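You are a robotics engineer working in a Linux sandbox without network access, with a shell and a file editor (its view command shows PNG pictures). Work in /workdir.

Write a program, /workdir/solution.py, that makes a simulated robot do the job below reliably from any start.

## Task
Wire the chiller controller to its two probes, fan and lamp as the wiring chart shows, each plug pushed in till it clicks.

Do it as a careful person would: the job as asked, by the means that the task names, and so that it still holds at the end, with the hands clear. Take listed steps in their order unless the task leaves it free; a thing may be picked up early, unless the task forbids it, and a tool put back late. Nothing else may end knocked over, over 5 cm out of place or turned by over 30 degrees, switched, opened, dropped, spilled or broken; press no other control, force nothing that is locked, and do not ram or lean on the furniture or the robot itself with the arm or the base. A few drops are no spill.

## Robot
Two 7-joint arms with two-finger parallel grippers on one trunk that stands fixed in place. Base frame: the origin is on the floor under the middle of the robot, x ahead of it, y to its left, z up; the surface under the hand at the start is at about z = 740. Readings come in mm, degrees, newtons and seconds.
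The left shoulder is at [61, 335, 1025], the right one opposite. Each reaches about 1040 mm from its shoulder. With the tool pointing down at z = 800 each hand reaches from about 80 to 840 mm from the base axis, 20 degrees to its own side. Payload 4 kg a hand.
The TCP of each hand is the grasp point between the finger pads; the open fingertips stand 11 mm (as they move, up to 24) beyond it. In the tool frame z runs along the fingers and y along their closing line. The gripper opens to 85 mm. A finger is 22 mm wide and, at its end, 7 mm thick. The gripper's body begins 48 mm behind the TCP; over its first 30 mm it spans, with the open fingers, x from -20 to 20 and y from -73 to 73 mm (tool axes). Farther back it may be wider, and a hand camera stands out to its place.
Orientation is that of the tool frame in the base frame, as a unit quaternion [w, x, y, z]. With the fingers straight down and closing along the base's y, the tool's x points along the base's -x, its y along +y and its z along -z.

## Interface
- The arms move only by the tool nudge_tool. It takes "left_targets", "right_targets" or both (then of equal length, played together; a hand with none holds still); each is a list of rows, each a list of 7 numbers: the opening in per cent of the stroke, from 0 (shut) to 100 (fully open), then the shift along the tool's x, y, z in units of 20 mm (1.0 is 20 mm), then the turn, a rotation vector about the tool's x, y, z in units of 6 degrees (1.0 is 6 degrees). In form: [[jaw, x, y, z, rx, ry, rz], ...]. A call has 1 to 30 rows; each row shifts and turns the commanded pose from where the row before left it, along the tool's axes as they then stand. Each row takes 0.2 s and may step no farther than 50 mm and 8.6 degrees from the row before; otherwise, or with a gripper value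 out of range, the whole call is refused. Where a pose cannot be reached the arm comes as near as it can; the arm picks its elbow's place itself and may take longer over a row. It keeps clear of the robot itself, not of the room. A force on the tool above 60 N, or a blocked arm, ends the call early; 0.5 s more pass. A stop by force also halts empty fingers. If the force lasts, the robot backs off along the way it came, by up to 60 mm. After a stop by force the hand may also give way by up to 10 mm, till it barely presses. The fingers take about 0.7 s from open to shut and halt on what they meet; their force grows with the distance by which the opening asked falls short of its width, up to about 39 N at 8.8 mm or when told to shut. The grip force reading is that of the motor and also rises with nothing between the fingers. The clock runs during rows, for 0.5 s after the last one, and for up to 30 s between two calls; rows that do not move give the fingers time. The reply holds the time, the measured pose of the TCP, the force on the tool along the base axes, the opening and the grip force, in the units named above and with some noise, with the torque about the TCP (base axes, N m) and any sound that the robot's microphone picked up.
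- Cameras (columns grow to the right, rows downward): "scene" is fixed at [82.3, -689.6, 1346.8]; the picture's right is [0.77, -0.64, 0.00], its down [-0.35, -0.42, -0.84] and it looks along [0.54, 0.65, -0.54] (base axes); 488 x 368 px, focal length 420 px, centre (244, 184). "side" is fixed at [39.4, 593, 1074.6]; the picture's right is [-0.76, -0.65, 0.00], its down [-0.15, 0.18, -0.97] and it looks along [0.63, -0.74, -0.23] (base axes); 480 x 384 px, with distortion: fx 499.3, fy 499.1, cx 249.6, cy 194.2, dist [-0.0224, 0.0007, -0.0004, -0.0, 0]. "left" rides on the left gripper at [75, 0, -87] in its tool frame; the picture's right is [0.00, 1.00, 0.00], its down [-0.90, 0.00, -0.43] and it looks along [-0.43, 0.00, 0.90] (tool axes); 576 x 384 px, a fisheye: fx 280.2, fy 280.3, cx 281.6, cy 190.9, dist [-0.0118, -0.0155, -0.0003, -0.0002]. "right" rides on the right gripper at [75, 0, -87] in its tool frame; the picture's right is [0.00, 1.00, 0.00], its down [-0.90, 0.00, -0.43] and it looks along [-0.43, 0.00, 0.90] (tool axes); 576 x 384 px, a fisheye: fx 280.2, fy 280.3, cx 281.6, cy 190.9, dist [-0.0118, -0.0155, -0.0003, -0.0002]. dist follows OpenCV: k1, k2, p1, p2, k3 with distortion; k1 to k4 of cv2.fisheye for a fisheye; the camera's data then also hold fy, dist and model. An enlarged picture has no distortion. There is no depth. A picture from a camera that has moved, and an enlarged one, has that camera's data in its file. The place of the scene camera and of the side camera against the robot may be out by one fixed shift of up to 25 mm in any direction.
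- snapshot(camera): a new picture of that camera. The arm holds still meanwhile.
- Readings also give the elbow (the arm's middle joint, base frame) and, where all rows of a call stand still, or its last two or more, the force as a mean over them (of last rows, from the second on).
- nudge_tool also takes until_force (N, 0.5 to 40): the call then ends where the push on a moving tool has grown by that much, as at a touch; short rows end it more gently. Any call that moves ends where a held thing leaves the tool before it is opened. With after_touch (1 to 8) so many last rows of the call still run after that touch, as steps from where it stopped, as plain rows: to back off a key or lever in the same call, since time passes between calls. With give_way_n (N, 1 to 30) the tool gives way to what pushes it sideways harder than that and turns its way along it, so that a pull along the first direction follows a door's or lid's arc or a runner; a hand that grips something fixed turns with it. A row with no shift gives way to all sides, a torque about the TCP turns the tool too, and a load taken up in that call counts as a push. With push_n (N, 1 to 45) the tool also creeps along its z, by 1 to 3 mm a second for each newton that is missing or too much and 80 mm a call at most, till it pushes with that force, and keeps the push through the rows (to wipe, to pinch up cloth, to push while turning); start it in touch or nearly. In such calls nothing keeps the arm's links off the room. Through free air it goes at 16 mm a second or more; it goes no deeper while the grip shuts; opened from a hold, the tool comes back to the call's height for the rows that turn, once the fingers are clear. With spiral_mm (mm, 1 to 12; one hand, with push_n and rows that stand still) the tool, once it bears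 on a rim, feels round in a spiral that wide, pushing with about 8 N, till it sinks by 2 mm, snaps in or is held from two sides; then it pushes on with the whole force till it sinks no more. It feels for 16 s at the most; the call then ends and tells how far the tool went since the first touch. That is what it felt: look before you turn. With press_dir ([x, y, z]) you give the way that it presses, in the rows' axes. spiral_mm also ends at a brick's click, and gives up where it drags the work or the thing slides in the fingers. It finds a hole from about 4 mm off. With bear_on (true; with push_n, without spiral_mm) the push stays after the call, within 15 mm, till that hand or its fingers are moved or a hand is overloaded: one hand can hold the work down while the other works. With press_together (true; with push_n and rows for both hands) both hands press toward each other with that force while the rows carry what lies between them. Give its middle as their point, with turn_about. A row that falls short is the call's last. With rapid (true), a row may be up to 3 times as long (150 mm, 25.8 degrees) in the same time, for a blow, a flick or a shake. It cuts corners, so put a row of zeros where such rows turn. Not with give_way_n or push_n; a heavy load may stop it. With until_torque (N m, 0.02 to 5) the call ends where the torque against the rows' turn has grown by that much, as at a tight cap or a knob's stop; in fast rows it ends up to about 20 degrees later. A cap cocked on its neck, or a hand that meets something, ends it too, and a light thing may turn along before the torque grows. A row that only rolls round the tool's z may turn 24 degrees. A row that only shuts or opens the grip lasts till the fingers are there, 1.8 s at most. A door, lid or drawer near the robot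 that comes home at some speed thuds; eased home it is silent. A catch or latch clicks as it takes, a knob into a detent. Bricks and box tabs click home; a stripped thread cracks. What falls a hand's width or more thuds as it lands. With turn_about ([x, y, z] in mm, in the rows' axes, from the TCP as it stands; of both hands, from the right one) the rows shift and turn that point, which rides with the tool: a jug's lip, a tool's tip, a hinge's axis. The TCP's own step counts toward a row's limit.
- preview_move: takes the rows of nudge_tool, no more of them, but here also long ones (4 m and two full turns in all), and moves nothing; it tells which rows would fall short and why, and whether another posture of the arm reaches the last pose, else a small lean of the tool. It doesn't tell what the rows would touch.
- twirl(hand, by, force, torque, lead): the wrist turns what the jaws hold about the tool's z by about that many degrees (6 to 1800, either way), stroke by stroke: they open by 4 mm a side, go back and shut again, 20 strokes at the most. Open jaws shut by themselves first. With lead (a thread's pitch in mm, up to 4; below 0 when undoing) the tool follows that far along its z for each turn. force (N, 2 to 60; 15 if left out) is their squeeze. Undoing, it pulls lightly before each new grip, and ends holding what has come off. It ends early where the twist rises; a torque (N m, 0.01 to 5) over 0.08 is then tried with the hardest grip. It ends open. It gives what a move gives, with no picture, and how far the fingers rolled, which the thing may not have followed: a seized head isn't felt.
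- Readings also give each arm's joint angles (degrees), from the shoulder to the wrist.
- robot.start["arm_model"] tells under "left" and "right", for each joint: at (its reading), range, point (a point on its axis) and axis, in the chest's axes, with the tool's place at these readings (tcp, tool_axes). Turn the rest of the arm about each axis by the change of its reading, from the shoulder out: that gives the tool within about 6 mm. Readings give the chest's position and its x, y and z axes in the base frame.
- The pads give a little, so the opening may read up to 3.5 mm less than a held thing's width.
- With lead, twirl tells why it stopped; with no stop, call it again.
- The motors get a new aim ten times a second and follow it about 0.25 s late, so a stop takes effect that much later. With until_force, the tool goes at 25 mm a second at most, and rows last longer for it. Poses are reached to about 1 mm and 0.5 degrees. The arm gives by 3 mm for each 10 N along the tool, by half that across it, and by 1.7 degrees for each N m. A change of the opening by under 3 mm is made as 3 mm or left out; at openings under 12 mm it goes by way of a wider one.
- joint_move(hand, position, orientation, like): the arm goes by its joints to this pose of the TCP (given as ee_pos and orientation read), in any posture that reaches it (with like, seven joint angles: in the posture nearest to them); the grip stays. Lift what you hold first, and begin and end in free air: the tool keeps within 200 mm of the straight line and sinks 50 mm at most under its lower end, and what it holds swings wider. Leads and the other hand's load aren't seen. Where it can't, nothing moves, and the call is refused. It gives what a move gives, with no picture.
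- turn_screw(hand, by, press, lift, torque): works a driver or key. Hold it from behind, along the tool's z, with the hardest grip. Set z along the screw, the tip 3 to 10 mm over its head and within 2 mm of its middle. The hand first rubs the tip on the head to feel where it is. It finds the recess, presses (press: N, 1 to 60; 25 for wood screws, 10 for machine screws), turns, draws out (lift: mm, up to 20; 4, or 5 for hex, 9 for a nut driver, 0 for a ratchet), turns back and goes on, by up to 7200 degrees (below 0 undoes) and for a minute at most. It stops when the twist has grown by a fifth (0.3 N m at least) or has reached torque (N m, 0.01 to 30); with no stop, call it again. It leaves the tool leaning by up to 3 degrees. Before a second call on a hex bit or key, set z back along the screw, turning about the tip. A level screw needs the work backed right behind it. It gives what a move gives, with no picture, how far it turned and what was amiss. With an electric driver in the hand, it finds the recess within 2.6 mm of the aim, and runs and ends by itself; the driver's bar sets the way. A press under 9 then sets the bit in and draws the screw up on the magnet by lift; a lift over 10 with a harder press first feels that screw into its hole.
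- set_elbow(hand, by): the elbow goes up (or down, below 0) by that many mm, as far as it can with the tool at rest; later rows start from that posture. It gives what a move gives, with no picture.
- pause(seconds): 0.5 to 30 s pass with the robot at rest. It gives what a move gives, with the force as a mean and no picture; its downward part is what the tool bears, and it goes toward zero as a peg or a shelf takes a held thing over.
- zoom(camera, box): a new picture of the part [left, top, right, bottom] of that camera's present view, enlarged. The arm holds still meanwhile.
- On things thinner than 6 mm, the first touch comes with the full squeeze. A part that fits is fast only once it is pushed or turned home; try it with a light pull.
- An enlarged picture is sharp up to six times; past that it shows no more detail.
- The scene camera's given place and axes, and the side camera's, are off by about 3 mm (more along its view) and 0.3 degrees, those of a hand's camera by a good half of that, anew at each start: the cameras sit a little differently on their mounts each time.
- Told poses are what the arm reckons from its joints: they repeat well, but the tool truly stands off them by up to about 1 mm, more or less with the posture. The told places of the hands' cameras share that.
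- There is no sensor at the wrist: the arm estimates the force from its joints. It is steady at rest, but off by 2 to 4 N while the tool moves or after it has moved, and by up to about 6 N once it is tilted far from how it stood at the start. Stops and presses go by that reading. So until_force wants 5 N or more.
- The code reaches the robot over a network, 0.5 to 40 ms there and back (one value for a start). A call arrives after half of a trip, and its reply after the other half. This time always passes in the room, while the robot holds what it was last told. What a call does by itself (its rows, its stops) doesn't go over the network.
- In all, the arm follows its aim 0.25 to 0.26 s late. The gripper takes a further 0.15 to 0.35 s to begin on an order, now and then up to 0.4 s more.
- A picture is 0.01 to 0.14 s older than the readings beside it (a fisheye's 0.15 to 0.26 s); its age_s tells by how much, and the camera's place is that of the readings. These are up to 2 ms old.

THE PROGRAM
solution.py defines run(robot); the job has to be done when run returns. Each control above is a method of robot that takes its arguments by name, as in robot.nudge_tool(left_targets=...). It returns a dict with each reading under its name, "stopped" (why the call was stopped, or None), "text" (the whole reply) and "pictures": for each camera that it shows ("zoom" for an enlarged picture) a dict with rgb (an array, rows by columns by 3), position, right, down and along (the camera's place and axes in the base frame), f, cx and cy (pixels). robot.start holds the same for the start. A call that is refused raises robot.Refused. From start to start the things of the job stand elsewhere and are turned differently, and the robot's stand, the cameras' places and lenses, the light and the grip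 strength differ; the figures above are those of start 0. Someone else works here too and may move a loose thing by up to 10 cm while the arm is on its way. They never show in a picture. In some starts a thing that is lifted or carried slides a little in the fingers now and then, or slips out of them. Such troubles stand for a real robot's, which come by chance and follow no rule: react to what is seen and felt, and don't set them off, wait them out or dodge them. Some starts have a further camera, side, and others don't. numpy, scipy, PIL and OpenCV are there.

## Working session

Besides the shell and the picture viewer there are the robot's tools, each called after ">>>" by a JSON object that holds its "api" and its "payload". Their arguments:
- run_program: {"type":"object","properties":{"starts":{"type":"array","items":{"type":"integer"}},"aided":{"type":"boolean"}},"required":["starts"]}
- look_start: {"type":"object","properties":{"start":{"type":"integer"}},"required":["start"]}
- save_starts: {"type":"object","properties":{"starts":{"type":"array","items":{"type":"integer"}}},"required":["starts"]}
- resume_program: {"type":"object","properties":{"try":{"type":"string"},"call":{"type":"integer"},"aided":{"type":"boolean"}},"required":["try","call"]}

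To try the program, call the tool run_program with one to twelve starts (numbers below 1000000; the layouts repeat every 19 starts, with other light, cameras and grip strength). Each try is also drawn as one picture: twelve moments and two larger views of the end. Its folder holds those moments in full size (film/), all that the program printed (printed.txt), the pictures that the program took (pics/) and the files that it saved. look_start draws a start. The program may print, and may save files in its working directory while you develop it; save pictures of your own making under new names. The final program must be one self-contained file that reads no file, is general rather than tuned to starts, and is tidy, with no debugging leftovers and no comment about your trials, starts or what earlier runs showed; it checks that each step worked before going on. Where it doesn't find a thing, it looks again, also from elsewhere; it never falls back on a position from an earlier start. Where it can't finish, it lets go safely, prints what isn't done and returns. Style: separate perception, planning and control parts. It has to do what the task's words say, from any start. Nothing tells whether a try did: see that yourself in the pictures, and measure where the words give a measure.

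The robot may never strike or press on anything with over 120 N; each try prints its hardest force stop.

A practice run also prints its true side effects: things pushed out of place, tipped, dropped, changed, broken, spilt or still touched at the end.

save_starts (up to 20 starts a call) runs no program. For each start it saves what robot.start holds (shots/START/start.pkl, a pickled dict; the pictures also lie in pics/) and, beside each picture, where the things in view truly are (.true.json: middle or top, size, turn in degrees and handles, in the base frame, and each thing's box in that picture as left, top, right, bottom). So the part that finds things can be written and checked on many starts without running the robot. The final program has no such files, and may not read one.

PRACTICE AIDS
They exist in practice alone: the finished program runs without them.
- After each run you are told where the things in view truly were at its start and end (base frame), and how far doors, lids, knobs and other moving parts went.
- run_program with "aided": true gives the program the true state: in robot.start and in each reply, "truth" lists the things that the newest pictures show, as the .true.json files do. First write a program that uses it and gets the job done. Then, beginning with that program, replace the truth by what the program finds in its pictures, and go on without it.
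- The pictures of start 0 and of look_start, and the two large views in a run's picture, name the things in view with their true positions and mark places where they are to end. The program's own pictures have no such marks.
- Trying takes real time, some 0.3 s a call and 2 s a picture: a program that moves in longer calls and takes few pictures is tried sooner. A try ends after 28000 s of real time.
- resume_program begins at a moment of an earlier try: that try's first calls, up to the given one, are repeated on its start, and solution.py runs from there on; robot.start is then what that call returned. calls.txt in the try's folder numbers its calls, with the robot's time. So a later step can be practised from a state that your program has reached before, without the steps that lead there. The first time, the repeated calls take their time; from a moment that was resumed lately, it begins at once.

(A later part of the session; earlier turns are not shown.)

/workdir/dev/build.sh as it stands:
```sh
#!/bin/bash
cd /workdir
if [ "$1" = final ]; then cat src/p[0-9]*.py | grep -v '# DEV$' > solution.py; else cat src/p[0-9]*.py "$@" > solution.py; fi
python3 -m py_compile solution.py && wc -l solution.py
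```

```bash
        start = self.stance(hand)
        count = int(np.ceil(np.linalg.norm(self.aim[hand].turn_to(start.pose)) / turn - 0.05))
        poses = [self.aim[hand].towards(start.pose, (i + 1) / count) for i in range(count)]
        for end in stances:
            angle = np.hypot(end.heading - start.heading, end.tilt - start.tilt)
            count = int(np.ceil(max(np.linalg.norm(end.place - start.place) / step, angle / turn, 1e-3)))
            poses += [start.towards(end, (i + 1) / count).pose for i in range(count)]
            start = end
        return poses

    def play(self, paths, **options):
        """Runs lists of poses, one for each hand; tells whether they ran without a stop."""
        paths = equally_long(paths)
        for first in range(0, max(len(poses) for poses in paths.values()), 30):
            part = {hand: poses[first:first + 30] for hand, poses in paths.items()}
            self.reading = self.robot.nudge_tool(**options, **{
                hand + "_targets": rows_between(self.aim[hand], poses, self.jaw[hand]) for hand, poses in part.items()})
            for hand, poses in part.items():
                ends = [stance_of(pose, 0.0).heading for pose in poses]
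                self.heading[hand] = float(np.unwrap([self.heading[hand], *ends], period=360.0)[-1])
                self.aim[hand] = self.pose(hand) if self.reading["stopped"] else poses[-1]
            if self.reading["stopped"]:
                return False
        return True

    def move(self, hand, stances, step, **options):
        """Moves one hand where it may touch things; tells whether it ran without a stop."""
        return self.play({hand: self.steps(hand, stances, step, 6.0)}, **options)

    def travel(self, paths, step=45.0):
        """Moves hands through free air and lets them settle; tells whether they arrived.

        In free air the measured pose tells the commanded one, so any error in its reckoning is taken out.
        """
        for _ in range(2):
            if not self.play({hand: self.steps(hand, path + path[-1:], step, 8.0) for hand, path in paths.items()}):
                return False
            missed = [hand for hand, path in paths.items() if not self.is_at(hand, path[-1].pose)]
            for hand in paths:
                self.aim[hand] = self.aim[hand].towards(self.pose(hand), 1.0 if hand in missed else 0.4)
            paths = {hand: paths[hand][-1:] for hand in missed}
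            if not paths:
                return True
            print("   missed", missed, [l for l in self.reading["text"].splitlines() if "reach" in l or "stopped" in l])  # DEV
        return False

    def can_reach(self, paths):
        paths = equally_long({hand: self.steps(hand, path, 1000.0, 60.0) for hand, path in paths.items()})
        try:
            reply = self.robot.preview_move(**{
                hand + "_targets": rows_between(self.aim[hand], poses, self.jaw[hand]) for hand, poses in paths.items()})
        except self.robot.Refused:
            print("   preview refused")  # DEV
            return False
        if "every row is in reach" not in reply["text"]: print("   preview:", reply["text"][:260])  # DEV
        return "every row is in reach" in reply["text"]

    def take_posture(self, hand, stance):
        """Goes to a stance by the joints, in the posture from which the work begins."""
        x, y, z, w = Rotation.from_matrix(stance.pose.axes).as_quat().tolist()
        try:
            self.reading = self.robot.joint_move(hand=hand, position=stance.place.tolist(),
                                                 orientation=[w, x, y, z], like=list(POSTURE))
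        except self.robot.Refused:
            return self.travel({hand: [stance]})
        self.aim[hand], self.heading[hand] = self.pose(hand), stance.heading
        return self.is_at(hand, stance.pose)

    def set_opening(self, hand, width):
        """Sets the opening that the next rows ask for."""
        self.jaw[hand] = float(np.clip(100.0 * width / STROKE, 0.0, 100.0))

    def grip(self, hand, width):
        """Opens or shuts the fingers where the hand stands; returns the opening reached."""
        self.set_opening(hand, width)
        self.play({hand: [self.aim[hand]] * 3})
        return self.opening(hand)

    def snapshot(self, hand):
        return View(self.robot.snapshot(camera=hand)["pictures"][hand])

    def zoom(self, hand, points):
        """An enlarged picture of the part of the hand camera's view that holds these points."""
        lens = View(self.robot.start["pictures"][hand])
        as_at_start = pose_in(self.robot.start, hand).to_base(self.pose(hand).to_tool(points))
        pixels = lens.project(as_at_start).reshape(-1, 2)
        size = np.array(lens.rgb.shape[1::-1])
        low, high = pixels.min(axis=0), pixels.max(axis=0)
        half = np.clip(high - low, 96.0, size) / 2.0
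        middle = np.clip((low + high) / 2.0, half, size - half)
        box = [int(round(value)) for value in (*(middle - half), *(middle + half))]
        return View(self.robot.zoom(camera=hand, box=box)["pictures"]["zoom"])
E
cat > src/p5_task.py <<'E'


class Trouble(Exception):
    """A step did not work."""


def require(condition, trouble):
    if not condition:
        raise Trouble(trouble)


class Surveyor:
    """Moves the hands' cameras about to find the sockets, read the chart and see how things lie."""

    ROW_VIEWS = ((290.0, 170.0, 1050.0, 25.0), (250.0, 140.0, 1010.0, 27.0), (310.0, 260.0, 1070.0, 25.0))
    CHART_VIEWS = ((150.0, 40.0, 1180.0, 38.0), (110.0, 120.0, 1160.0, 36.0), (130.0, -40.0, 1200.0, 36.0))

    def __init__(self, arms):
        self.arms = arms

    def find_bench(self):
        """The row of boxes, with the colour that the chart gives each socket."""
        box = self.find_box()
        rough = Bench(box[0] - 10.0, box[1] - 180.0)
        for hand in HANDS:
            self.arms.take_posture(hand, rough.lookout(hand))
        places = self.find_all_sockets(rough)
        bench = Bench(np.mean([place[0] for place in places.values()]), np.mean([places[port][1] for port in PORTS]))
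        colours = self.find_wiring(bench)
        bench.sockets = [Socket(name, np.array([bench.face, place[1], SOCKET_Z]), colours[name])
                         for name, place in places.items()]
        return bench

    def find_box(self):
        box = find_blue_box(View(self.arms.robot.start["pictures"]["left"]))
        for place in ((400.0, 200.0), (300.0, 280.0), (500.0, 100.0)):
            if box is None:
                self.arms.travel({"left": [Stance(np.array([*place, 1130.0]), 0.0, 15.0)]})
                box = find_blue_box(self.arms.snapshot("left"))
        require(box is not None, "the boxes were not found")
        return box

    def row_pictures(self, bench, before, aside, height, tilt):
        """Enlarged pictures along the boxes' faces, each with the place that it is aimed at."""
        self.arms.travel({hand: [bench.viewpoint(before, aside * SIDE[hand], height, tilt)] for hand in HANDS})
        for hand, offset in product(HANDS, (-110.0, 70.0)):
            middle = bench.at(0.0, (aside + offset) * SIDE[hand], SOCKET_Z)
            yield self.arms.zoom(hand, grid(middle, LEFT, UP, [-120.0, 120.0], [-15.0, 45.0])), middle

    def find_all_sockets(self, rough):
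        earlier = []
        for viewpoint in self.ROW_VIEWS:
            sightings = [(place, read_label(view, place)) for view, middle in self.row_pictures(rough, *viewpoint)
                         for place in find_sockets(view, middle, across=150.0, upright=36.0, plain=True)]
            earlier += sightings
            if places := name_sockets(sightings) or name_sockets(earlier):
                return places
        raise Trouble("the sockets and their labels were not all made out")

    def find_wiring(self, bench):
        for viewpoint in self.CHART_VIEWS:
            stance = bench.viewpoint(*viewpoint)
            self.arms.travel({"left": [stance], "right": [bench.making_room("right", [stance])]})
            view = self.arms.snapshot("left")
            if bars := find_bars(view, bench.face):
                view = self.arms.zoom("left", chart_points(bars, [-0.2, 2.0], [-0.8, 3.5]))
                if colours := read_chart(view, bench.face):
                    return colours
        raise Trouble("the chart could not be read")

    def look_over(self, bench, outward=0.0):
        """The loose plugs, seen from the two lookouts."""
        self.arms.travel({hand: [bench.lookout(hand, outward)] for hand in HANDS})
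        views = [self.arms.snapshot(hand) for hand in HANDS]
        plugs = [(abs(plug.place[1] - view.place[1]), plug)
                 for hand, view in zip(HANDS, views) for plug in find_plugs(view, bench.half(hand))]
        seated = [socket.plug for socket in bench.sockets if socket.filled]
        return Scene([plug for plug in distinct([plug for _, plug in sorted(plugs, key=lambda item: item[0])])
                      if not any(plug.colour == other.colour and distance(plug.place, other.place) < 30.0
                                 for other in seated)], views)


class Handler:
    """Carries out one move with one hand, and checks each step of it."""

    def __init__(self, arms, bench, move):
        self.arms, self.bench, self.move = arms, bench, move
        self.hand, self.grip = move.grip.hand, move.grip
        self.room = {OTHER[self.hand]: [bench.making_room(OTHER[self.hand], path_of(bench, move))]}

    def say(self, text): print(f"{self.arms.reading['t']:6.1f}    {text}")  # DEV
    def is_in_reach(self):
        return self.arms.can_reach({self.hand: path_of(self.bench, self.move), **self.room})

    def run(self):
        try:
            {"connect": self.connect, "shift": self.shift, "rake": self.rake}[self.move.kind]()
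        finally:
            self.withdraw()

    def withdraw(self):
        """Lets go, and goes up clear of the leads and boxes."""
        if self.arms.jaw[self.hand] == 0.0:
            self.arms.grip(self.hand, GRIP_OPENING)
        stance = self.arms.stance(self.hand)
        clear = stance.shifted(-stance.pose.axes[:, 2] * 35.0)
        self.arms.travel({self.hand: [clear, clear.raised_to(max(clear.place[2], TABLE_Z + 200.0))]}, step=35.0)

    def look_closely(self, path, opening):
        """Goes over the plug and sees where it lies now."""
        self.arms.set_opening(self.hand, opening)
        require(self.arms.travel({self.hand: path, **self.room}), "the hand did not get over the plug")
        plug = self.move.plug
        near = find_plugs(self.arms.snapshot(self.hand), plug.around(np.arange(-45.0, 45.0), np.arange(-35.0, 35.0)))
        for seen in near:
            if seen.colour == plug.colour and distance(seen.place, plug.place) < 14.0 and abs(wrap(seen.heading - plug.heading)) < 25.0:
                self.say(f"close look {(seen.place - plug.place).round(1)[:2]} {wrap(seen.heading - plug.heading):.1f}")  # DEV
                return seen
        raise Trouble("the plug is no longer where it was seen")

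    def rake(self):
        """Draws a plug away from the boxes with the fingertips, till the hand has room to take it."""
        arms, hand = self.arms, self.hand
        over = rake_stance(self.bench, self.move.plug).shifted(-AHEAD * 15.0)
        plug = self.look_closely(approach_path(over), RAKE_OPENING)
        down = rake_stance(self.bench, plug)
        require(down, "there is no room for the fingers at the plug")
        arms.travel({hand: [down.shifted(-down.pose.axes[:, 2] * 20.0)]}, step=15.0)
        behind = arms.move(hand, [down], 4.0, until_force=6.0)
        self.say(f"rake behind {behind} heel {(arms.pose(hand).to_base(HEEL) - plug.place).round(1)}")  # DEV
        start = arms.stance(hand)
        end = start.shifted(-AHEAD * max(plug.place[0] - self.bench.face + 84.0, 30.0))
        arms.move(hand, [start, start, end], 6.0, **({} if behind else {"push_n": 7.0}))
        arms.move(hand, [end.shifted([3.0, 0.0, 6.0])], 6.0)

    def take(self):
        """Shuts the fingers on the plug; returns its pose on the bench."""
        arms, hand = self.arms, self.hand
        plug = self.look_closely(approach_path(self.grip.stance(self.move.plug)), GRIP_OPENING)
        stance = self.grip.stance(plug)
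        stance = replace(stance, heading=wrap(stance.heading, arms.stance(hand).heading))
        require(self.bench.clears(stance, GRIP_OPENING - 6.0), "the plug is too near the boxes")
        require(arms.travel({hand: [stance.shifted(UP * 16.0)]}, step=15.0), "the hand did not get down to the plug")
        arms.move(hand, [stance], 5.0, until_force=8.0)
        above = arms.pose(hand).place[2] - stance.place[2]
        require(above < 3.5, "the fingers came down on something")
        width = arms.grip(hand, 0.0)
        self.say(f"width {width} above {above:.1f} off {(arms.pose(hand).place - stance.place).round(1)} F {arms.force(hand)}")  # DEV
        require(abs(width - BODY_WIDTH) < 1.5 if self.grip.offset == 0.0 else 1.5 < width < 15.5, "the grip missed")
        self.grip = replace(self.grip, height=self.grip.height + arms.pose(hand).place[2] - stance.place[2])
        return plug

    def shift(self):
        """Lays a plug down where it can be taken properly."""
        self.lay_down(shift_path(self.grip, self.take(), self.move.goal))

    def lay_down(self, path):
        self.arms.travel({self.hand: path}, step=20.0)
        self.arms.move(self.hand, [path[-1].shifted(-UP * 7.0)], 4.0, until_force=6.0)

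    def held_plug(self):
        """The held plug's pose, if it has not slid since it was taken."""
        pose = self.arms.pose(self.hand)
        return Plug(self.move.plug.colour, pose.to_base(self.grip.point), stance_of(pose, 0.0).heading)

    def look_at_held(self):
        plug = self.held_plug()
        view = self.arms.zoom(self.hand, plug.around([-36.0, 90.0], [-15.0, 15.0]))
        marks = read_marks(view, plug)
        self.say(f"marks {marks and marks.ahead.round(1)} {marks and round(marks.aside, 1)} width {self.arms.opening(self.hand)}")  # DEV
        return view, marks

    def connect(self):
        """Takes a plug to its socket and pushes it home; if that fails, the plug is laid back."""
        arms, hand, socket = self.arms, self.hand, self.move.socket
        plug = self.take()
        _, taken = self.look_at_held()
        require(taken, "the plug is not seen between the fingers")
        path = carry_path(self.bench, self.grip, plug, socket)
        try:
            require(arms.travel({hand: path}, step=25.0), "the plug did not get to its socket")
            view, marks = self.look_at_held()
            require(marks and arms.opening(hand) > BODY_WIDTH - 2.0, "the plug slipped out")
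            holes = find_sockets(view, socket.place, across=12.0, upright=12.0, plain=False)
            self.say(f"holes {[(h - socket.place).round(1)[:2] for h in holes]} slide {(marks.ahead - taken.ahead).round(1)}")  # DEV
            require(marks.slide_from(taken) < 3.0, "the plug slid in the fingers")
            hole = holes[0] if holes else socket.place
            self.push_home(replace(socket, place=hole - [np.nanmedian(taken.ahead), marks.aside, 0.0]).plug)
            socket.filled = True
        except Trouble:
            arms.snapshot(hand)  # DEV
            if arms.opening(hand) > 2.0:
                self.draw_out(path[-1])
                self.lay_down([*path[-2:0:-1], self.grip.stance(plug).shifted(UP * 8.0)])
            raise

    def draw_out(self, ready):
        stance = self.arms.stance(self.hand)
        self.arms.move(self.hand, [stance.shifted(AHEAD * min(ready.place[0] - stance.place[0], 0.0))], 6.0)

    def push_home(self, home):
        """Brings the pin into the hole, then pushes in short steps till the plug clicks."""
        arms, hand = self.arms, self.hand

        def depth():
            return self.held_plug().place[0] - home.place[0] + PIN_LENGTH

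        def at_depth(wanted):
            return self.grip.stance(home).shifted(AHEAD * (wanted - PIN_LENGTH))

        arms.travel({hand: [at_depth(-4.0)]}, step=8.0)
        rest = arms.force(hand)
        arms.move(hand, [at_depth(7.0)], 3.0)
        self.say(f"entered {depth():.1f} F {(arms.force(hand) - rest).round(1)}")  # DEV
        if depth() < 3.0:
            arms.move(hand, [at_depth(-1.0)], 4.0)
            arms.play({hand: [arms.aim[hand]] * 2}, push_n=10.0, spiral_mm=7.0,
                      press_dir=(AHEAD @ arms.aim[hand].axes).tolist())
            self.say(f"spiral {depth():.1f} at {(self.held_plug().place - home.place).round(1)} {arms.reading['stopped']}")  # DEV
            require(depth() > 4.0, "the pin did not find the hole")
        clicked = arms.heard_click()
        log = []  # DEV
        for _ in range(25):
            load = arms.force(hand) - rest
            log.append(f"{depth():.0f}:{-load[0]:.0f}")  # DEV
            if (clicked and depth() > PIN_LENGTH - 4.0) or -load[0] > HARDEST_PUSH or depth() > PIN_LENGTH + 5.0:
                break
            arms.move(hand, [self.yielding_step(load)], 10.0)
            clicked = clicked or arms.heard_click()
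        self.say(f"clicked {clicked} depth {depth():.1f} at {(self.held_plug().place - home.place).round(1)} " + " ".join(log))  # DEV
        arms.move(hand, [stance_of(arms.pose(hand), 0.0)], 6.0)
        require(clicked, "the plug did not click")

    def yielding_step(self, load):
        """A step into the socket that gives way to side loads and undoes the arm's sag, lest the pin jam."""
        aim, now = self.arms.stance(self.hand), stance_of(self.arms.pose(self.hand), 0.0)
        place = aim.pose.to_base(self.grip.point) + [3.5, *np.clip(load[1:] * [0.28, 0.18], -2.0, 2.0)]
        return stance_with(self.grip.point, place, aim.heading - 0.7 * now.heading, aim.tilt + 0.7 * (GRIP_TILT - now.tilt))


def wire_up(arms, surveyor, bench):
    """Makes move after move till all sockets are filled or nothing more can be tried."""
    tried = Counter()
    for _ in range(24):
        if all(socket.filled for socket in bench.sockets):
            return
        scene = surveyor.look_over(bench)
        print(f"{arms.reading['t']:6.1f} see " + " ".join(f"{p.colour[0]}({bench.face - p.place[0]:.0f},{p.place[1] - bench.middle:.0f},{p.heading:.0f})" for p in scene.plugs))  # DEV
        handlers = (Handler(arms, bench, move) for move in ranked_moves(bench, scene, tried))
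        handler = next((handler for handler in handlers if handler.is_in_reach()), None)
        if handler is None:
            return
        move = handler.move
        print(f"       == {move.kind} {move.plug.colour} {move.socket.name} {move.grip} {move.goal or ''}")  # DEV
        tried[move.key] += 1
        try:
            handler.run()
        except Trouble as trouble:
            print(f"The {move.plug.colour} plug for {move.socket.name}: {trouble}.")


def run(robot):
    arms = Arms(robot)
    surveyor = Surveyor(arms)
    bench = surveyor.find_bench()
    print(f"face {bench.face:.1f} middle {bench.middle:.1f}", [(s.name, s.colour, round(s.place[1] - bench.middle)) for s in bench.sockets])  # DEV
    wire_up(arms, surveyor, bench)
    surveyor.look_over(bench)
    list(surveyor.row_pictures(bench, *surveyor.ROW_VIEWS[0]))  # DEV
    print("Not done:", [socket.name for socket in bench.sockets if not socket.filled])
E
dev/build.sh; cat > tmp/a.py <<'E'
exec(open('dev/lib.py').read())
import time
for k in range(10):
    D=P(f'runs/008_start{k}/D.pkl'); fx,cy=STN[k]
    bench=Bench(fx-1,cy)
    bench.sockets=[Socket(n,bench.at(0,v,SOCKET_Z),c) for n,v,c in (('AIR PROBE',290,'green'),('COIL PROBE',180,'blue'),('PORT 1',72,'red'),('PORT 2',24,'green'),('PORT 3',-24,'yellow'),('PORT 4',-72,'blue'),('CASE FAN',-180,'red'),('SHELF LAMP',-290,'yellow'))]
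    views=[V(D['top_'+h]) for h in HANDS]
    scene=Scene(distinct([p for h,v in zip(HANDS,views) for p in find_plugs(v,bench.half(h))]),views)
    t=time.time(); g=ranked_moves(bench,scene,Counter()); ms=[next(g) for _ in range(5)]; t1=time.time()-t
    t=time.time(); sp=free_spot(bench,scene,scene.plugs[0],Grip(bench.nearer_hand(scene.plugs[0].place))); t2=time.time()-t
    print(k,'%.1f %.1f'%(t1,t2),{c[0]:round(covering(bench,scene,c),1) for c in HUES},[(m.kind,m.socket.name,m.grip.hand[0],m.grip.height) for m in ms])
E
python3 tmp/a.py
```

```text
1211 solution.py
0 0.1 0.0 {'r': np.float64(0.3), 'y': 0.0, 'g': np.float64(0.5), 'b': np.float64(1.2)} [('rake', 'PORT 3', 'l', 2.6), ('rake', 'CASE FAN', 'r', 2.6), ('connect', 'SHELF LAMP', 'r', 5.6), ('connect', 'PORT 1', 'l', 5.6), ('connect', 'AIR PROBE', 'l', 2.6)]
1 0.1 0.0 {'r': np.float64(0.7), 'y': np.float64(0.9), 'g': np.float64(0.5), 'b': np.float64(0.9)} [('rake', 'AIR PROBE', 'l', 2.6), ('rake', 'SHELF LAMP', 'r', 2.6), ('connect', 'PORT 2', 'r', 2.6), ('connect', 'CASE FAN', 'r', 2.6), ('connect', 'PORT 1', 'l', 2.6)]
2 0.1 0.0 {'r': np.float64(0.9), 'y': np.float64(0.8), 'g': np.float64(1.6), 'b': np.float64(1.3)} [('rake', 'SHELF LAMP', 'r', 2.6), ('rake', 'PORT 3', 'l', 2.6), ('connect', 'PORT 1', 'l', 2.6), ('connect', 'CASE FAN', 'r', 2.6), ('connect', 'COIL PROBE', 'l', 2.6)]
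3 0.1 0.0 {'r': np.float64(0.4), 'y': np.float64(0.0), 'g': np.float64(0.7), 'b': np.float64(0.0)} [('rake', 'PORT 1', 'l', 2.6), ('connect', 'PORT 3', 'l', 2.6), ('connect', 'SHELF LAMP', 'r', 5.6), ('connect', 'PORT 4', 'r', 2.6), ('connect', 'COIL PROBE', 'l', 2.6)]
4 0.1 0.0 {'r': np.float64(0.6), 'y': np.float64(0.7), 'g': np.float64(2.1), 'b': 0.0} [('rake', 'CASE FAN', 'r', 2.6), ('rake', 'PORT 3', 'l', 2.6), ('connect', 'COIL PROBE', 'l', 2.6), ('connect', 'PORT 4', 'r', 2.6), ('connect', 'SHELF LAMP', 'r', 2.6)]
5 0.1 0.0 {'r': 0.0, 'y': np.float64(0.4), 'g': np.float64(0.3), 'b': np.float64(0.3)} [('rake', 'CASE FAN', 'r', 2.6), ('connect', 'PORT 1', 'l', 2.6), ('connect', 'PORT 3', 'l', 2.6), ('connect', 'SHELF LAMP', 'r', 5.6), ('connect', 'PORT 4', 'r', 2.6)]
6 0.1 0.0 {'r': np.float64(0.0), 'y': np.float64(0.3), 'g': np.float64(0.9), 'b': 0.0} [('rake', 'CASE FAN', 'r', 2.6), ('rake', 'PORT 1', 'l', 2.6), ('connect', 'COIL PROBE', 'l', 2.6), ('connect', 'PORT 4', 'r', 2.6), ('connect', 'SHELF LAMP', 'r', 2.6)]
7 0.1 0.0 {'r': np.float64(0.2), 'y': np.float64(1.3), 'g': np.float64(0.5), 'b': np.float64(0.8)} [('connect', 'CASE FAN', 'r', 2.6), ('connect', 'PORT 1', 'l', 2.6), ('rake', 'PORT 3', 'l', 2.6), ('connect', 'AIR PROBE', 'l', 2.6), ('connect', 'PORT 2', 'r', 2.6)]
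8 0.1 0.0 {'r': 0.0, 'y': np.float64(0.5), 'g': np.float64(0.5), 'b': np.float64(0.7)} [('rake', 'COIL PROBE', 'l', 2.6), ('rake', 'PORT 4', 'r', 2.6), ('connect', 'CASE FAN', 'r', 2.6), ('connect', 'PORT 1', 'l', 2.6), ('connect', 'SHELF LAMP', 'r', 2.6)]
9 0.1 0.0 {'r': 0.0, 'y': np.float64(0.8), 'g': np.float64(0.3), 'b': np.float64(0.1)} [('connect', 'PORT 1', 'l', 2.6), ('connect', 'CASE FAN', 'r', 2.6), ('rake', 'PORT 3', 'l', 2.6), ('connect', 'COIL PROBE', 'l', 2.6), ('connect', 'PORT 4', 'r', 2.6)]
```

```bash
cd /workdir && cat > dev/quiet.py <<'E'


import builtins
def print(*a):
    with open('log.txt', 'a') as f: builtins.print(*a, file=f)
    if str(a[0]).startswith(('Not done', 'The ', 'Done', 'All ')): builtins.print(*a)
E
dev/build.sh dev/quiet.py
```

```text
1217 solution.py
```

>>> {"api": "run_program", "payload": {"starts": [0,5,9]}}

```text
start 0: the program ran to its end; ended at 317 s after 272 calls; force stops 0; side effects: none; picture: runs/013_start0/film.png
truly, at the start (base frame, mm): green lead middle [472.0, -188.0, 743.0]; green plug middle [431.0, 66.0, 747.0], turned -89.0 degrees; green plug middle [514.0, -441.0, 747.0], turned -89.0 degrees; blue lead middle [520.0, 6.0, 743.0]; blue plug middle [528.0, 263.0, 747.0], turned -111.0 degrees; blue plug middle [510.0, -251.0, 747.0], turned -87.0 degrees; red lead middle [566.0, -161.0, 743.0]; red plug middle [540.0, 93.0, 747.0], turned -86.0 degrees; red plug middle [626.0, -411.0, 747.0], turned -99.0 degrees; yellow lead middle [608.0, -82.0, 743.0]; yellow plug middle [611.0, 175.0, 747.0], turned -89.0 degrees; yellow plug middle [580.0, -336.0, 747.0], turned -96.0 degrees
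truly, at the end (base frame, mm): green lead middle [535.0, 109.0, 755.0]; green plug middle [658.0, 240.0, 776.0], turned -19.0 degrees; green plug middle [659.0, -26.0, 776.0], turned 85.0 degrees; blue lead middle [534.0, 8.0, 757.0]; blue plug middle [659.0, 130.0, 776.0], turned 41.0 degrees; blue plug middle [659.0, -122.0, 776.0], turned -123.0 degrees; red lead middle [546.0, -127.0, 755.0]; red plug middle [659.0, 22.0, 776.0], turned -90.0 degrees; red plug middle [659.0, -230.0, 776.0], turned 139.0 degrees; yellow lead middle [543.0, -182.0, 756.0]; yellow plug middle [659.0, -74.0, 776.0], turned 54.0 degrees; yellow plug middle [659.0, -340.0, 776.0], turned 101.0 degrees; valve ball middle [618.0, -570.0, 766.0], turned 90.0 degrees
The green plug for PORT 2: the plug slipped out.
Not done: []

start 5: the program ran to its end; ended at 259 s after 243 calls; force stops 0; side effects: none; picture: runs/013_start5/film.png
truly, at the start (base frame, mm): green lead middle [358.0, -107.0, 743.0]; green plug middle [339.0, 150.0, 747.0], turned -88.0 degrees; green plug middle [364.0, -363.0, 747.0], turned -86.0 degrees; blue lead middle [377.0, -10.0, 743.0]; blue plug middle [363.0, 247.0, 747.0], turned 86.0 degrees; blue plug middle [389.0, -267.0, 747.0], turned 91.0 degrees; red lead middle [466.0, -173.0, 743.0]; red plug middle [411.0, 78.0, 747.0], turned -84.0 degrees; red plug middle [519.0, -424.0, 747.0], turned -98.0 degrees; yellow lead middle [478.0, -50.0, 744.0]; yellow plug middle [473.0, 207.0, 747.0], turned -148.0 degrees; yellow plug middle [471.0, -307.0, 747.0], turned -94.0 degrees; wiring chart middle [751.0, -50.0, 873.0], turned -89.0 degrees; valve ball middle [518.0, -570.0, 766.0], turned 90.0 degrees; valve ball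 middle [568.0, -570.0, 766.0], turned 90.0 degrees
truly, at the end (base frame, mm): green lead middle [435.0, 110.0, 756.0]; green plug middle [558.0, 240.0, 776.0], turned 35.0 degrees; green plug middle [559.0, -26.0, 776.0], turned -14.0 degrees; blue lead middle [435.0, 5.0, 755.0]; blue plug middle [559.0, 130.0, 776.0], turned -69.0 degrees; blue plug middle [559.0, -122.0, 776.0], turned 108.0 degrees; red lead middle [446.0, -125.0, 754.0]; red plug middle [558.0, 22.0, 776.0], turned 7.0 degrees; red plug middle [559.0, -230.0, 776.0], turned 132.0 degrees; yellow lead middle [438.0, -205.0, 755.0]; yellow plug middle [559.0, -74.0, 776.0], turned 149.0 degrees; yellow plug middle [559.0, -340.0, 776.0], turned -83.0 degrees; wiring chart middle [751.0, -50.0, 873.0], turned -89.0 degrees; valve ball middle [518.0, -570.0, 766.0], turned 90.0 degrees
Not done: []

start 9: the program ran to its end; ended at 255 s after 235 calls; force stops 0; side effects: none; picture: runs/013_start9/film.png
truly, at the start (base frame, mm): green lead middle [447.0, -24.0, 743.0]; green plug middle [435.0, 233.0, 747.0], turned -125.0 degrees; green plug middle [441.0, -281.0, 747.0], turned -109.0 degrees; blue lead middle [470.0, 83.0, 743.0]; blue plug middle [468.0, 340.0, 747.0], turned -108.0 degrees; blue plug middle [470.0, -174.0, 747.0], turned -85.0 degrees; red lead middle [586.0, -103.0, 744.0]; red plug middle [544.0, 147.0, 747.0], turned -26.0 degrees; red plug middle [606.0, -358.0, 747.0], turned -83.0 degrees; yellow lead middle [570.0, -47.0, 743.0]; yellow plug middle [578.0, 192.0, 747.0], turned -96.0 degrees; yellow plug middle [517.0, -292.0, 747.0], turned -101.0 degrees; valve ball middle [618.0, -470.0, 766.0], turned 90.0 degrees; valve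 ball middle [668.0, -470.0, 766.0], turned 90.0 degrees; valve body middle [543.0, -509.0, 768.0], turned -90.0 degrees
truly, at the end (base frame, mm): green lead middle [535.0, 210.0, 756.0]; green plug middle [659.0, 340.0, 776.0], turned -9.0 degrees; green plug middle [659.0, 74.0, 776.0], turned -64.0 degrees; blue lead middle [534.0, 105.0, 756.0]; blue plug middle [658.0, 230.0, 776.0], turned 55.0 degrees; blue plug middle [659.0, -22.0, 776.0], turned 147.0 degrees; red lead middle [535.0, -11.0, 754.0]; red plug middle [659.0, 122.0, 776.0], turned 68.0 degrees; red plug middle [659.0, -130.0, 776.0], turned -129.0 degrees; yellow lead middle [536.0, -108.0, 756.0]; yellow plug middle [658.0, 26.0, 776.0], turned -153.0 degrees; yellow plug middle [658.0, -240.0, 776.0], turned -112.0 degrees; valve ball middle [618.0, -470.0, 766.0], turned 90.0 degrees
Not done: []
```

```bash
cd /workdir && ls && wc -l src/*.py && cat dev/build.sh dev/quiet.py
```

```text
__pycache__
dev
pics
runs
shots
solution.py
src
start0
tmp
   53 src/p0_head.py
  149 src/p1_geometry.py
   50 src/p2a_colour.py
  132 src/p2b_sockets.py
   91 src/p2c_plugs.py
   55 src/p2d_held.py
  262 src/p3_plan.py
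  149 src/p4a_arms.py
  270 src/p5_task.py
 1211 total
#!/bin/bash
cd /workdir
if [ "$1" = final ]; then cat src/p[0-9]*.py | grep -v '# DEV$' > solution.py; else cat src/p[0-9]*.py "$@" > solution.py; fi
python3 -m py_compile solution.py && wc -l solution.py


import builtins
def print(*a):
    with open('log.txt', 'a') as f: builtins.print(*a, file=f)
    if str(a[0]).startswith(('Not done', 'The ', 'Done', 'All ')): builtins.print(*a)
```

```bash
cd /workdir && cat src/p0_head.py src/p1_geometry.py src/p2a_colour.py
```

```text
"""Wire the chiller controller to its probes, fan and lamp as the chart shows.

Units are mm, degrees and newtons; places are in the robot's base frame.
The file has four parts: geometry, perception, planning and control.
"""
from collections import Counter
from dataclasses import dataclass, field, replace
from functools import cached_property
from itertools import permutations, product

import cv2
import numpy as np
from scipy import ndimage
from scipy.spatial.transform import Rotation

HANDS = ("left", "right")
SIDE = {"left": 1.0, "right": -1.0}
OTHER = {"left": "right", "right": "left"}
AHEAD, LEFT, UP = np.eye(3)

# The bench and the row of boxes on it, whose faces look at the robot.
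TABLE_Z = 740.0
SOCKET_Z = TABLE_Z + 36.0
SOCKET_RING = 4.0           # radius of the bright ring round a socket
PORT_PITCH = 48.0
PORTS = ("PORT 1", "PORT 2", "PORT 3", "PORT 4")
LABEL_LINES = (29.5, 17.0)  # heights of a device's two lines of print above its socket
# A device's name is told by the width of its first word over that of its second.
WORD_RATIOS = {"AIR PROBE": 0.48, "COIL PROBE": 0.67, "SHELF LAMP": 1.16, "CASE FAN": 1.43}

# A lead. From back to front its plug has a black sleeve, a coloured body and a pin.
LEAD_LENGTH = 460.0
SLEEVE_LENGTH = 10.0
BODY_LENGTH, BODY_WIDTH, BODY_ROUNDING = 28.0, 14.0, 2.0
PIN_LENGTH = 30.0
LYING_Z = TABLE_Z + BODY_WIDTH / 2
HUES = {"red": 2.0, "yellow": 47.0, "green": 135.0, "blue": 221.0}

# The gripper, in the tool frame.
STROKE = 85.2
FINGERTIP = 24.5            # how far the nearly shut fingertips stand beyond the TCP
HEEL = np.array([11.0, 0.0, FINGERTIP])     # their lowest edge when they lean forward
CAMERA_AT = np.array([75.0, 0.0, -87.0])
POSTURE = (-45.0, 30.0, -85.0, 90.0, 30.0, 88.0, 135.0)     # leaves a wrist room to turn both ways

# How a plug is taken: the hand leans back from the pin, so that it clears the boxes.
GRIP_TILT = 14.0
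GRIP_OPENING = 24.0
LOW_GRIP, HIGH_GRIP = 2.6, 5.6      # the heel's height: near the bench, or over a lead that lies there
CARRY_Z = SOCKET_Z + 30.0
HARDEST_PUSH = 48.0
LOOK_GAP = 22.0             # between the pin and the face, at the last look
RAKE_OPENING = 13.0


# =============================================================================
# Geometry
# =============================================================================

def unit(vector):
    return np.asarray(vector, float) / np.linalg.norm(vector)


def level(heading):
    """The level unit vector that points `heading` degrees left of the base's x."""
    return np.array([np.cos(np.radians(heading)), np.sin(np.radians(heading)), 0.0])


def heading_of(vector):
    return float(np.degrees(np.arctan2(vector[1], vector[0])))


def wrap(angle, middle=0.0):
    """The same angle, within 180 degrees of `middle`."""
    return (angle - middle + 180.0) % 360.0 - 180.0 + middle


def distance(place, other):
    """The distance between places as seen from above."""
    return np.linalg.norm((np.asarray(place) - other)[..., :2], axis=-1)


def tool_axes(heading, tilt=0.0):
    """Fingers down, leaning `tilt` degrees towards `heading`, with the camera behind them."""
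    turn = Rotation.from_euler("ZY", [heading, -tilt], degrees=True).as_matrix()
    return turn @ np.diag([-1.0, 1.0, -1.0])


@dataclass(frozen=True)
class Pose:
    place: np.ndarray
    axes: np.ndarray

    def to_base(self, points):
        return self.place + np.asarray(points, float) @ self.axes.T

    def to_tool(self, points):
        return (np.asarray(points, float) - self.place) @ self.axes

    def turn_to(self, other):
        """The rotation vector (degrees, own axes) that leads to the other pose."""
        return Rotation.from_matrix(self.axes.T @ other.axes).as_rotvec(degrees=True)

    def towards(self, other, part):
        turn = Rotation.from_rotvec(part * self.turn_to(other), degrees=True).as_matrix()
        return Pose(self.place + part * (other.place - self.place), self.axes @ turn)


@dataclass(frozen=True)
class Stance:
    """A hand's pose by heading and tilt. The heading is not wrapped: it tells the wrist's way."""
    place: np.ndarray
    heading: float = 0.0
    tilt: float = 0.0

    @property
    def pose(self):
        return Pose(self.place, tool_axes(self.heading, self.tilt))

    def shifted(self, shift):
        return replace(self, place=self.place + shift)

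    def raised_to(self, height):
        return self.shifted(UP * (height - self.place[2]))

    def towards(self, other, part):
        return Stance(*(a + (b - a) * part for a, b in (
            (self.place, other.place), (self.heading, other.heading), (self.tilt, other.tilt))))


def stance_with(tool_point, place, heading, tilt):
    """The stance that puts a point given in the tool frame at this place."""
    return Stance(place - tool_axes(heading, tilt) @ tool_point, heading, tilt)


def stance_of(pose, near_heading):
    heading = wrap(heading_of(pose.axes[:, 1]) - 90.0, near_heading)
    tilt = np.degrees(np.arctan2(pose.axes[:, 2] @ level(heading), -pose.axes[2, 2]))
    return Stance(pose.place, heading, float(tilt))


class View:
    """A picture with its camera: a fisheye snapshot or a distortion-free enlargement."""

    def __init__(self, picture):
        self.rgb = np.asarray(picture["rgb"])
        self.place = np.array(picture["position"], float)
        self.axes = np.array([picture[k] for k in ("right", "down", "along")], float)
        self.focal = np.array([picture["f"], picture.get("fy", picture["f"])], float)
        self.centre = np.array([picture["cx"], picture["cy"]], float) - 0.5
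        self.fisheye = np.array(picture["dist"]) if picture.get("model") == "fisheye" else None

    @cached_property
    def light(self):
        return np.log(self.rgb.astype(np.float32).mean(axis=2) + 15.0)

    @cached_property
    def colours(self):
        return colourfulness(self.rgb)

    def _stretch(self, angle):
        return 1.0 + sum(k * angle ** (2 * i + 2) for i, k in enumerate(self.fisheye))

    def project(self, points):
        seen = (np.asarray(points, float) - self.place) @ self.axes.T
        if self.fisheye is None:
            flat = seen[..., :2] / np.maximum(seen[..., 2:], 1e-3)
        else:
            off_axis = np.linalg.norm(seen[..., :2], axis=-1, keepdims=True) + 1e-9
            angle = np.minimum(np.arctan2(off_axis, seen[..., 2:]), 1.5)
            flat = seen[..., :2] / off_axis * angle * self._stretch(angle)
        return flat * self.focal + self.centre

    def ray(self, pixels):
        flat = (np.asarray(pixels, float) - self.centre) / self.focal
        radius = np.linalg.norm(flat, axis=-1, keepdims=True) + 1e-9
        angle = np.arctan(radius)
        if self.fisheye is not None:
            for _ in range(10):
                angle = radius / self._stretch(angle)
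        return np.concatenate([flat / radius * np.sin(angle), np.cos(angle)], -1) @ self.axes

    def hit(self, pixels, point, normal):
        """Where the rays of these pixels meet a plane."""
        ray = self.ray(pixels)
        return self.place + ray * (np.dot(point - self.place, normal) / (ray @ normal))[..., None]

    def sees(self, points, margin=1.0):
        pixels = self.project(points)
        size = np.array(self.rgb.shape[1::-1])
        return np.all((pixels >= margin) & (pixels <= size - 1 - margin), axis=-1)

    def sample(self, image, points):
        """The image's values at a two-dimensional array of base points; 0 outside it."""
        pixels = self.project(points).astype(np.float32)
        return cv2.remap(image, pixels[..., 0], pixels[..., 1], cv2.INTER_LINEAR)


def grid(origin, across, down, columns, rows):
    """Points of a plane: `columns` and `rows` are distances along `across` and `down`."""
    return (np.asarray(origin, float) + np.asarray(columns)[None, :, None] * across
            + np.asarray(rows)[:, None, None] * down)


# =============================================================================
# Perception
# =============================================================================

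def balanced(rgb):
    """The picture as floats from 0 to 1, with the cast of its grey parts taken out."""
    image = rgb.astype(np.float32) / 255.0
    pixels = image[::4, ::4].reshape(-1, 3)
    top, low = pixels.max(axis=1), pixels.min(axis=1)
    grey = pixels[(low > 0.15) & (top < 0.95) & (top - low < 0.22 * top)]
    if len(grey) < 100:
        return image
    return image / np.median(grey / grey.mean(axis=1, keepdims=True), axis=0)


def colourfulness(rgb):
    """For each lead colour, an image of how saturated each pixel of that hue is."""
    image = cv2.GaussianBlur(balanced(rgb), (0, 0), 0.8)
    hue = cv2.cvtColor(image, cv2.COLOR_RGB2HSV)[..., 0]
    strength = (image.max(axis=2) - image.min(axis=2)) / (image.max(axis=2) + 0.06)
    return {name: strength * (np.abs(wrap(hue - middle)) < 21.0) for name, middle in HUES.items()}


def disc(radius):
    size = 2 * int(round(radius)) + 1
    return cv2.getStructuringElement(cv2.MORPH_ELLIPSE, (size, size))


def find_blue_box(view):
    """The middle of the blue box's lower front edge, or None: it tells where the boxes stand."""
    step = 2.0
    points = grid([150.0, view.place[1] - 330.0, TABLE_Z], LEFT, AHEAD,
                  np.arange(0, 660, step), np.arange(0, 800, step))
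    blue = view.sample(view.colours["blue"], points) > 0.36
    solid = ndimage.binary_fill_holes(ndimage.binary_closing(blue, np.ones((3, 3))))
    labels, _ = ndimage.label(ndimage.binary_opening(solid, np.ones((11, 11))))
    found = []
    for rows, columns in ndimage.find_objects(labels):
        breadth, depth = (step * (span.stop - span.start) for span in (columns, rows))
        at_border = columns.start < 3 or columns.stop > blue.shape[1] - 3
        if at_border or not (60.0 < breadth < 160.0 and 25.0 < depth < 230.0):
            continue
        near = rows.start
        while near > 0 and solid[near - 1, columns].mean() > 0.25:
            near -= 1
        edge = points[near:near + 4, columns][solid[near:near + 4, columns]]
        found.append((breadth, np.array([points[near, 0, 0], edge[:, 1].mean(), TABLE_Z])))
    return min(found, key=lambda item: item[0])[1] if found else None
```

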